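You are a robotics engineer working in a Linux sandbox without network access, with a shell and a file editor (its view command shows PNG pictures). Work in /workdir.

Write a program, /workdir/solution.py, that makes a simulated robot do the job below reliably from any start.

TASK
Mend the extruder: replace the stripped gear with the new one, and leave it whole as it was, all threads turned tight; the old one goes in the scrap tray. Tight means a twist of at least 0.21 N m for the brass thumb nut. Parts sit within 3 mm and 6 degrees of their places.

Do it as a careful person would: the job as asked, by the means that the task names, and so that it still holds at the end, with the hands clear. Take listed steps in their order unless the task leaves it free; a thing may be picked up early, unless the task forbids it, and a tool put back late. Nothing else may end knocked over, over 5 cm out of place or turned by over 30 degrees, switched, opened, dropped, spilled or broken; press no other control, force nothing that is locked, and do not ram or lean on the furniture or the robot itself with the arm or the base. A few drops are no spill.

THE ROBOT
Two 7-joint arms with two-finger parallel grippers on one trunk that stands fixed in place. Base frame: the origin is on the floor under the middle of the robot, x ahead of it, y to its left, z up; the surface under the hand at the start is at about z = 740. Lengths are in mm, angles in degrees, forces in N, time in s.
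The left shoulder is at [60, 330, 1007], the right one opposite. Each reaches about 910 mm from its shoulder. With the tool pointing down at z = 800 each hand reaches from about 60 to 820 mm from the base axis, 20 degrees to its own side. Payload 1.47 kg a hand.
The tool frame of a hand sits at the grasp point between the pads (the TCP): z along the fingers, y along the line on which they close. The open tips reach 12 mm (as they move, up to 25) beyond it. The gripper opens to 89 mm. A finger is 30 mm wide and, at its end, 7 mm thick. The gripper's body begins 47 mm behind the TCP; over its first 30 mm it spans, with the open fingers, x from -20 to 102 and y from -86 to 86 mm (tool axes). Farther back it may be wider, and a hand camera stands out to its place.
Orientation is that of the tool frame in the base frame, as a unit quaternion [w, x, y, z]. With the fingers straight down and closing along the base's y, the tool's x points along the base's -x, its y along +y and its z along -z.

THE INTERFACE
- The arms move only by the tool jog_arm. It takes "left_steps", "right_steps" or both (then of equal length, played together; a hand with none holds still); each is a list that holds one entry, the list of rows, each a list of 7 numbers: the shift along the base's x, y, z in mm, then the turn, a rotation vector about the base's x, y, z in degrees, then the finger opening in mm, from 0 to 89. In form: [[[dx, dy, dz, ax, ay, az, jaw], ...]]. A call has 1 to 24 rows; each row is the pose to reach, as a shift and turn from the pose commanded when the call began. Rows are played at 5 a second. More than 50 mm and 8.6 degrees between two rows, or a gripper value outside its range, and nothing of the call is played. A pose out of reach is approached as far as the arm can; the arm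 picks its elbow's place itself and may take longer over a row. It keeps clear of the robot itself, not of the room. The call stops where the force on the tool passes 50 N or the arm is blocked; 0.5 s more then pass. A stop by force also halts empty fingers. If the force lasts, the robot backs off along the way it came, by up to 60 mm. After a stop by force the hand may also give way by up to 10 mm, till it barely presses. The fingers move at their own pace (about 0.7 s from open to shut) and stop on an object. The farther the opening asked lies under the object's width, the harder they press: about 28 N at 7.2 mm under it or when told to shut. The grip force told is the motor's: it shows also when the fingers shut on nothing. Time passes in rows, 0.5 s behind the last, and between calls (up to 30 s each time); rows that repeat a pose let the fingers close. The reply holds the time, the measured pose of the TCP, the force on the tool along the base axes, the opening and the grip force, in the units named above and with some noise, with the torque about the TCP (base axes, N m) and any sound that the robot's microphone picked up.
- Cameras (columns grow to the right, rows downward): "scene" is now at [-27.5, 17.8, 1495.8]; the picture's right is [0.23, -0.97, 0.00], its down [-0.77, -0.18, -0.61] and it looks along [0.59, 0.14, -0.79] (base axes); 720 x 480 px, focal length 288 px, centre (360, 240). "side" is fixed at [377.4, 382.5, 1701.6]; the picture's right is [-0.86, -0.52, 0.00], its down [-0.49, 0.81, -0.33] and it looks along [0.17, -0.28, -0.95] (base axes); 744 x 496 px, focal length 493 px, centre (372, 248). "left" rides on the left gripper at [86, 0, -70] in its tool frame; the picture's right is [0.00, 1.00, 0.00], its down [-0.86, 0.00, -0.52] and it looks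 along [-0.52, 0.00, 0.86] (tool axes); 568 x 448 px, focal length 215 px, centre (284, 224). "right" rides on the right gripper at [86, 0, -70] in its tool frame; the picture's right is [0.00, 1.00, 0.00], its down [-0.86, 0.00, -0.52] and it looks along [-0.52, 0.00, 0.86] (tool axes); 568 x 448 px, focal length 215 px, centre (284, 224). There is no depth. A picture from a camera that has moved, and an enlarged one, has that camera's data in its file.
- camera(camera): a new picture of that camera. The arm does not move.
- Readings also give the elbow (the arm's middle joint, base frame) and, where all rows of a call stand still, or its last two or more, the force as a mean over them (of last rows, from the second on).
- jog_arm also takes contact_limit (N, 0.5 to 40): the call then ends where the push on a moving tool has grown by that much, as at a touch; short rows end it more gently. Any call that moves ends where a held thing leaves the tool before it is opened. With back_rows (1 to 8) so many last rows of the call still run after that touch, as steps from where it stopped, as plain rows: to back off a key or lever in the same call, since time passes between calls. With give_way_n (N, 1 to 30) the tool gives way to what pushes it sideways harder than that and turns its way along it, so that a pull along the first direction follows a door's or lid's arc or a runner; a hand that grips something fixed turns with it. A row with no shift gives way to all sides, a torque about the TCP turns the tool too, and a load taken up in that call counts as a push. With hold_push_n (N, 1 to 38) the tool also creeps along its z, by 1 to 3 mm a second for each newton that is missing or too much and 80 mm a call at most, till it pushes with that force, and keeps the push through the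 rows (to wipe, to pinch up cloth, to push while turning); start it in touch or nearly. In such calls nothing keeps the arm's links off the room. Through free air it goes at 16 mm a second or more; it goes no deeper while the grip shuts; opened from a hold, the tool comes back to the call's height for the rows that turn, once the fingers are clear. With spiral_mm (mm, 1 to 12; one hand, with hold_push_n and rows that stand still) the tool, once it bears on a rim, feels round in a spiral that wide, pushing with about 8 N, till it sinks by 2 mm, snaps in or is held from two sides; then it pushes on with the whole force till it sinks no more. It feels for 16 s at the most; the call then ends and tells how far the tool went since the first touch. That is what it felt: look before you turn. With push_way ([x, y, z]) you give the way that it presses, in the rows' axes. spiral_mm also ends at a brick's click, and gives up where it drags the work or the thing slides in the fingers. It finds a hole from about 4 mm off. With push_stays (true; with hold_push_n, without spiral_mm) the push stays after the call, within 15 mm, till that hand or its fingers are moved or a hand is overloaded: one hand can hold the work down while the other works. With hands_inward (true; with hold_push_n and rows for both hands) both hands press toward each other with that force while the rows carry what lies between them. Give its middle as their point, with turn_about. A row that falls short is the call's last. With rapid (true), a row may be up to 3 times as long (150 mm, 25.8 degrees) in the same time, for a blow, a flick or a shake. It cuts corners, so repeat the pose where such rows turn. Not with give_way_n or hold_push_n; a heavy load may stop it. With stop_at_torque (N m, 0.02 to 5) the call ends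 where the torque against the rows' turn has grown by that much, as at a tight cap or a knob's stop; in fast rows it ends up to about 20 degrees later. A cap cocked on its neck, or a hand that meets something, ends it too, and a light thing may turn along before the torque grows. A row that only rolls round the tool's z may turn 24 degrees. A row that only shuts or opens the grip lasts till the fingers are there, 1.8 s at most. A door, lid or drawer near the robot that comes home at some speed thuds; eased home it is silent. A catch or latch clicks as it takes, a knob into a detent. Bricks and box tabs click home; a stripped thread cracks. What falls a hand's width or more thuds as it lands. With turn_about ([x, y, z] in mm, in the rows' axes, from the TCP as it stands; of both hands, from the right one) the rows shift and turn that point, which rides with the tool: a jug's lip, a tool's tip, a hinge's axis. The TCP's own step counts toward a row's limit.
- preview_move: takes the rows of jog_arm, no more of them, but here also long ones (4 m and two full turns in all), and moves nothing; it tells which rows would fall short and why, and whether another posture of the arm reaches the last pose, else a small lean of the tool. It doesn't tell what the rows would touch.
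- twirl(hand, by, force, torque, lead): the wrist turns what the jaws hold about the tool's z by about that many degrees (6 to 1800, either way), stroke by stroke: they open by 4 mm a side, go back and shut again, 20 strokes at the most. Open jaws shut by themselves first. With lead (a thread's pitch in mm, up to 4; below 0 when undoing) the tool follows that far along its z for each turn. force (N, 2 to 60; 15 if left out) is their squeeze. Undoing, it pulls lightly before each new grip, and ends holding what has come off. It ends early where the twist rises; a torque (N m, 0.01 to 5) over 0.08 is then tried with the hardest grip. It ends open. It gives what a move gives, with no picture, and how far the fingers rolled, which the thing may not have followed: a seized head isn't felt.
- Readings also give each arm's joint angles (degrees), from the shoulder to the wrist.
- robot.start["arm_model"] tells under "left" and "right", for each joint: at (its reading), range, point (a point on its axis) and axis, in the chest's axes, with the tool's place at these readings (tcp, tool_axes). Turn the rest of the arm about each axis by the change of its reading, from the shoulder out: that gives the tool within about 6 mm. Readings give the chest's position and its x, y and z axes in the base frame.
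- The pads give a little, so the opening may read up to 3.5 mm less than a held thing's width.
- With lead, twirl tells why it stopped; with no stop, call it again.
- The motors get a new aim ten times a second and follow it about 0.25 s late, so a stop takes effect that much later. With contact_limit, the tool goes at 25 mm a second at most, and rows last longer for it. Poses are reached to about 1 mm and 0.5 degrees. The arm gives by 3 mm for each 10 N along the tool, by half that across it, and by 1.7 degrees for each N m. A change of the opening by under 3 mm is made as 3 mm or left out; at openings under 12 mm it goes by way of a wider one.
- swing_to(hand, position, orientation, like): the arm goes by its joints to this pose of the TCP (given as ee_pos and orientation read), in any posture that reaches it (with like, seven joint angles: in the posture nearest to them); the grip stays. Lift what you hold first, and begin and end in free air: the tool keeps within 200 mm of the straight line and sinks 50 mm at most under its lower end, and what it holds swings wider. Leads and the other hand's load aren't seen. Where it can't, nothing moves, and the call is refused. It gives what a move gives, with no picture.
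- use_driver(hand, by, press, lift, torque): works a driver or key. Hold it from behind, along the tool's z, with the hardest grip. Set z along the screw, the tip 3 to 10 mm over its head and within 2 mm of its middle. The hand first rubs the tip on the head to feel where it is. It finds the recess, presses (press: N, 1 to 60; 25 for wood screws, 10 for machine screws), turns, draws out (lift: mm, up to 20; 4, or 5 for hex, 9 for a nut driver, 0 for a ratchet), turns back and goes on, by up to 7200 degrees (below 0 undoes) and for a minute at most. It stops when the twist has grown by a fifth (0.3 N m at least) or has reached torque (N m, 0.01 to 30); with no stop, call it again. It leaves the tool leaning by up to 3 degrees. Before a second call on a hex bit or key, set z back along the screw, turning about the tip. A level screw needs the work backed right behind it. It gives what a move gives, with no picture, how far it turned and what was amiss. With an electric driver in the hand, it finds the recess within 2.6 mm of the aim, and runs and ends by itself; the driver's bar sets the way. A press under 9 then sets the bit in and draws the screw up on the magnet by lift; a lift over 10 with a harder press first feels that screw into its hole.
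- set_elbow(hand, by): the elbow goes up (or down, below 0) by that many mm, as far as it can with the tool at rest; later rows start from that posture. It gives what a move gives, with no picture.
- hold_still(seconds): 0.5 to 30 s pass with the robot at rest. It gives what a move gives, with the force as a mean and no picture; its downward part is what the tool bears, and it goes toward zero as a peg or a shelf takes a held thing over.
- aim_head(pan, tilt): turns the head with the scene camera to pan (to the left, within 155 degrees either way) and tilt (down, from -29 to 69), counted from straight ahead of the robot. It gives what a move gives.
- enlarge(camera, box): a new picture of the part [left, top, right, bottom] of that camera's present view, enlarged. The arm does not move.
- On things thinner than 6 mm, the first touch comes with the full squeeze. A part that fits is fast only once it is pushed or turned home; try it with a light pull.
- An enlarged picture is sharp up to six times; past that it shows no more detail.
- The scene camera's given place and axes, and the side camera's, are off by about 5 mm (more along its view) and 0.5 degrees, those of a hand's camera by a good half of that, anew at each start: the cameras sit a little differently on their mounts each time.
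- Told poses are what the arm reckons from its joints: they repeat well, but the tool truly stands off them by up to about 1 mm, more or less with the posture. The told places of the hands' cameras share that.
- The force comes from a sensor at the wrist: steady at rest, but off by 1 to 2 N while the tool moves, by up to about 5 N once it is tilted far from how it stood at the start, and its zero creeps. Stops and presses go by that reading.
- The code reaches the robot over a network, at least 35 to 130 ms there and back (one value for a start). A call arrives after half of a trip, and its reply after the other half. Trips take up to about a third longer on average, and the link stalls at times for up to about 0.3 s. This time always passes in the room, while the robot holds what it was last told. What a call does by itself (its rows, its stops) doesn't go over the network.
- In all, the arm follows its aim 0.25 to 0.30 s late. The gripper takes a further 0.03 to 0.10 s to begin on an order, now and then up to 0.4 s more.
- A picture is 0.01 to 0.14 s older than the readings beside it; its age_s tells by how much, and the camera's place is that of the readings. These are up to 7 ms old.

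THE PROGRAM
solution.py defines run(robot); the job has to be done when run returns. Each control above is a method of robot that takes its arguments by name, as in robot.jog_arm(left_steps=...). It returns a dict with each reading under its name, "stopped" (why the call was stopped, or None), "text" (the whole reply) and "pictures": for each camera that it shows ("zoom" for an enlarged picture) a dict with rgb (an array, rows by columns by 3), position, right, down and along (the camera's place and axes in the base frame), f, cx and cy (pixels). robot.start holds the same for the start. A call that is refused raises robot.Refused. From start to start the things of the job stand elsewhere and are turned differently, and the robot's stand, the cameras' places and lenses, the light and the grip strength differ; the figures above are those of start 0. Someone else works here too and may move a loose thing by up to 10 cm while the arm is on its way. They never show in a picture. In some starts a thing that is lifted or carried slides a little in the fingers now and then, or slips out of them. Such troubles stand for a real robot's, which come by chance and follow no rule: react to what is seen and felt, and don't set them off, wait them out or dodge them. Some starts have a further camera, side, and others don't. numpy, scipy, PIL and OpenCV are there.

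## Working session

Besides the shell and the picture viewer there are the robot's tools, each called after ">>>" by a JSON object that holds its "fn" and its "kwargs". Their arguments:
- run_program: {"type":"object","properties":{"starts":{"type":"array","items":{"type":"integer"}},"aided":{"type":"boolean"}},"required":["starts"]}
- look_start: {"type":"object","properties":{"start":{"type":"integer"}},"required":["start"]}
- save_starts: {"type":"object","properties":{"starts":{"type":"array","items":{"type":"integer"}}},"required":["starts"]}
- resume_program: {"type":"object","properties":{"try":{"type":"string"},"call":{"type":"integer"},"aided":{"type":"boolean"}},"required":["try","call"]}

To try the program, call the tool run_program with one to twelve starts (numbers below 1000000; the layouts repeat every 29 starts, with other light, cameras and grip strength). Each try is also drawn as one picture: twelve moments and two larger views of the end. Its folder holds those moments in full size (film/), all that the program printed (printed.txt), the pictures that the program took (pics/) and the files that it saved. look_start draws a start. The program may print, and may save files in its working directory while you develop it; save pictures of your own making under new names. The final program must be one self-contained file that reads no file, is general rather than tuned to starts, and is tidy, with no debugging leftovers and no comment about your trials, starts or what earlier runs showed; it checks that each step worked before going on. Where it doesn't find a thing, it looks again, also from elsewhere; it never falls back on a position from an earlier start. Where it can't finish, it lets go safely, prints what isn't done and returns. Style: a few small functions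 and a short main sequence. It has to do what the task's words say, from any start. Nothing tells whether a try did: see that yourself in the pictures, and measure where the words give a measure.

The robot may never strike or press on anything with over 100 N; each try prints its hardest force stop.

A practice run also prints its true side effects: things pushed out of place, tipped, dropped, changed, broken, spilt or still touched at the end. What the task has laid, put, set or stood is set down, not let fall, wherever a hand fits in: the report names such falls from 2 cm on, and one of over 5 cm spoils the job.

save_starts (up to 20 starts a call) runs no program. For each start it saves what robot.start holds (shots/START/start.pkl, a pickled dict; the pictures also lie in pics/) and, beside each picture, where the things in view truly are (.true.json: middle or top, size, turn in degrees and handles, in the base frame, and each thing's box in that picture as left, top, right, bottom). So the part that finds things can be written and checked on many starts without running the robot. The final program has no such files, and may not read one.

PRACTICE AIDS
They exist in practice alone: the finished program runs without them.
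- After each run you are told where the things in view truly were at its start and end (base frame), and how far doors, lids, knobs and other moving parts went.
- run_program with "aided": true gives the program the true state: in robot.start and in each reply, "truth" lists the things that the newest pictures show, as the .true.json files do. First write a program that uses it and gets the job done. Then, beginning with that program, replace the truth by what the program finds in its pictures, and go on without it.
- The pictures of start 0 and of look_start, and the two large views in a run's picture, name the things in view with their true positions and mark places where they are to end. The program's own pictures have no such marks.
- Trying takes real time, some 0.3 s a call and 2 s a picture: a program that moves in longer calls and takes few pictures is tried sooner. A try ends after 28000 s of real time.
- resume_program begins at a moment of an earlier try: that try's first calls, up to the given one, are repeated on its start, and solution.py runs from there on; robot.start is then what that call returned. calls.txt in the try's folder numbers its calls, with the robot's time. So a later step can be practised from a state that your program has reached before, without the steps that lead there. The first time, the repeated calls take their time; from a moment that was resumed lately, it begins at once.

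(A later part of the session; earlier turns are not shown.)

View /workdir/mine/r2015.png

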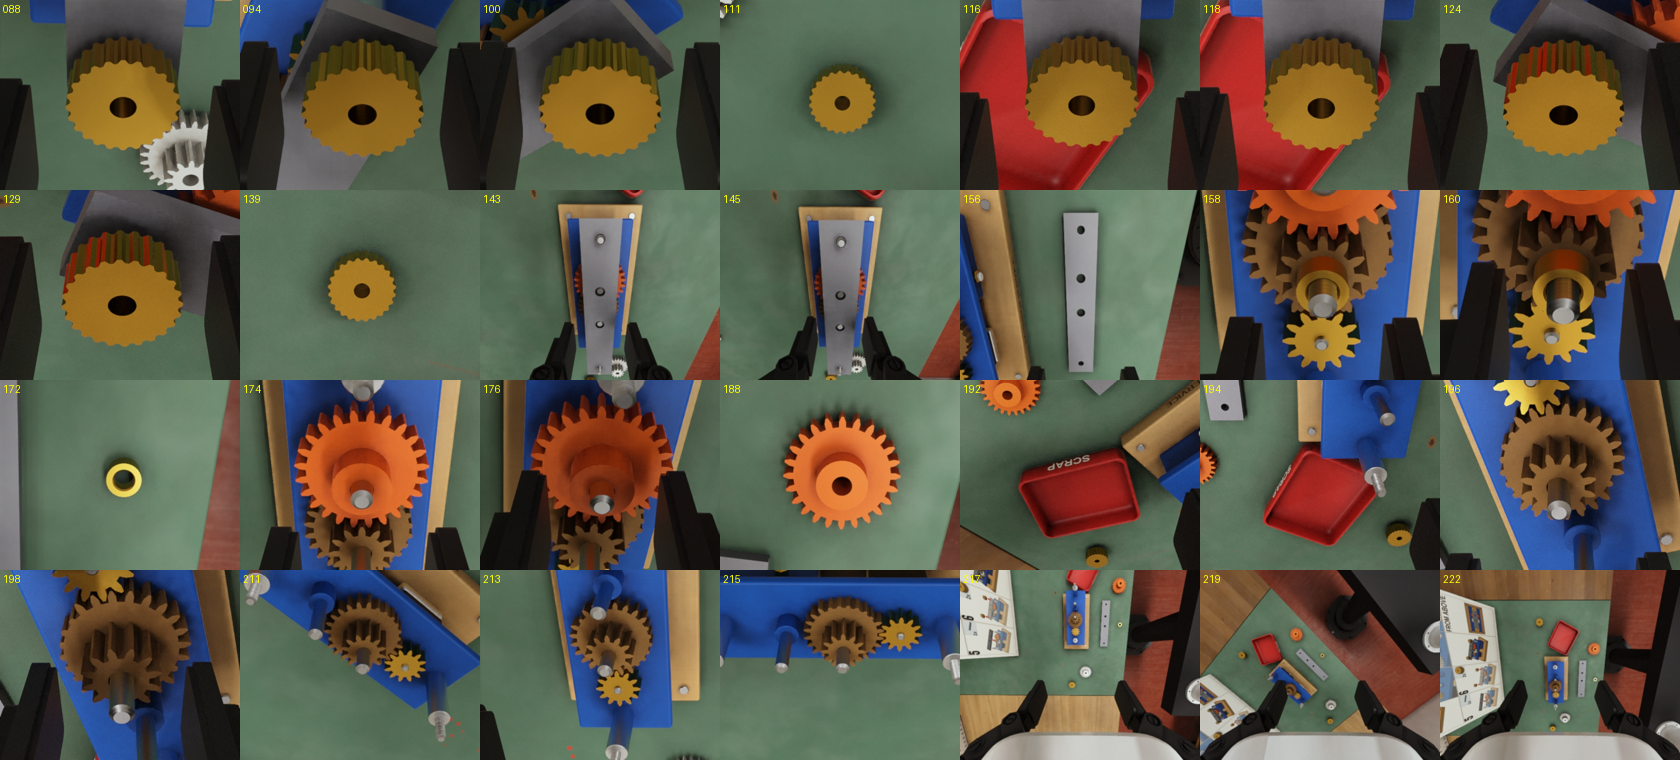

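View /workdir/mine/r2019.png

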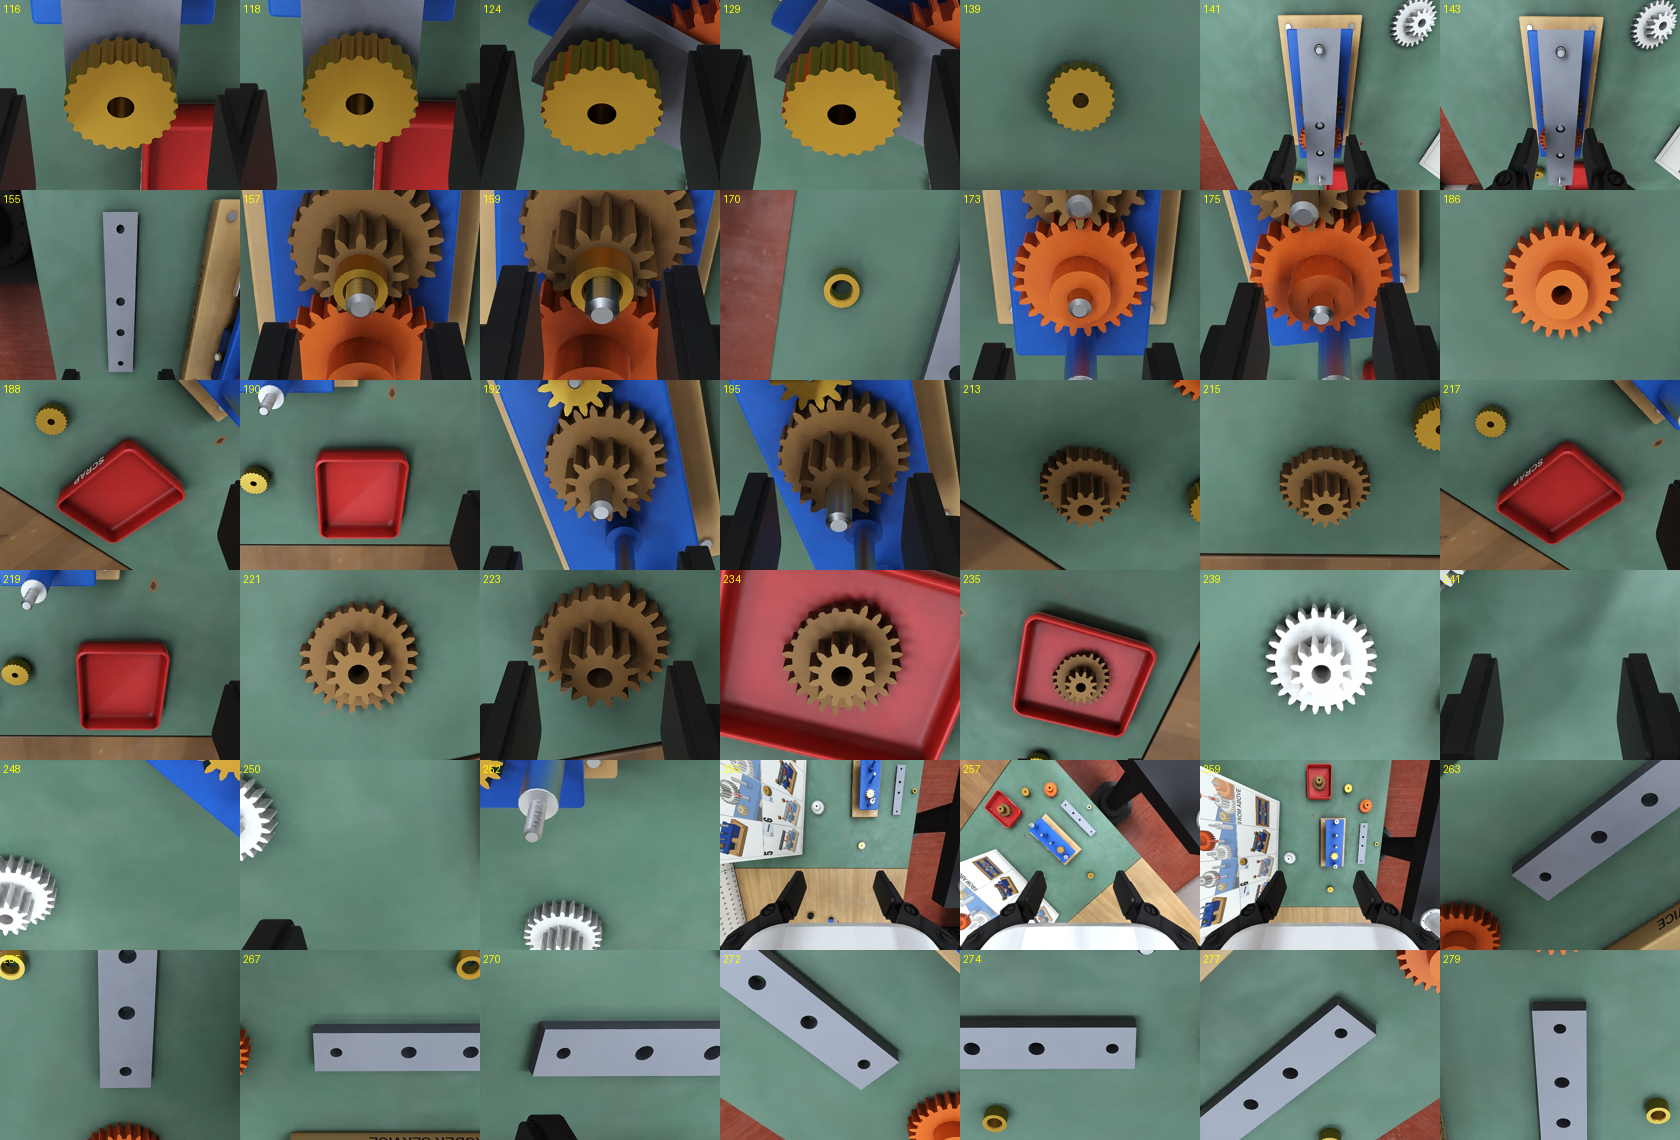

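```bash
cd /workdir; cmp solution.py runs/044_start2020/solution.py && echo "identical to the tried file"; grep -nE "open\(|pickle|truth|STATE|\.save|imwrite|TODO|debug" solution.py; grep -n "#" solution.py | grep -v -- "-----"; python -m pyflakes solution.py 2>&1 | head; python -m py_compile solution.py && wc -l solution.py; grep -h "twist of" runs/044_start20{11,12,13,14,15,17,18,19,20}/printed.txt | awk '{print $(NF-2)}' | sort | sed -n '1p;$p'
```

```text
identical to the tried file
254:FINGER = 25                 # how far the fingertips reach beyond the grasp point
255:TIPPING = 60                # the pitch of a hand that is to tip a tumbled part over
256:TIGHT, AMPLE = 0.21, 0.28   # N m: the twist that a thumb nut needs, and the twist that is aimed for
270:    outline: np.ndarray             # its edges as seen from above
271:    underside: np.ndarray = None    # and from below, if it can tumble
272:    sure: float = 0.5               # the score of its outline from which on it counts as seen
273:    period: float = 15              # the least turn that leaves it looking the same
274:    neck: float = 0.0               # its width where it is gripped when upright
275:    tips: float = 1.5               # how far over its underside the fingertips then end
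276:    sides: range = range(0, 360, 15)  # and the hand's yaws at which that can be done
277:    waist: float = 5.0              # the height of the middle of its widest rim
278:    place: tuple = None             # where it belongs in the extruder's frame
279:    pin: float = 0.0                # how far the pin that it sits on stands out over that place
280:    halfway: float = 90             # the tilt at which it can rest between upside down and upright
281:    berth: float = 0.0              # the room that a hand needs at it; it grows while gripping fails
282:    pose: np.ndarray = None         # where it was last seen
283:    seat: np.ndarray = None         # where the arm that works on it saw it in the extruder
284:    arm: "Arm" = None               # the arm that works on it
492:CELL, HALF = 5.0, 80        # the map of the table: a cell's size, and the cells from its middle to its border
python3.13: No module named pyflakes
1113 solution.py
0.27
0.35
```

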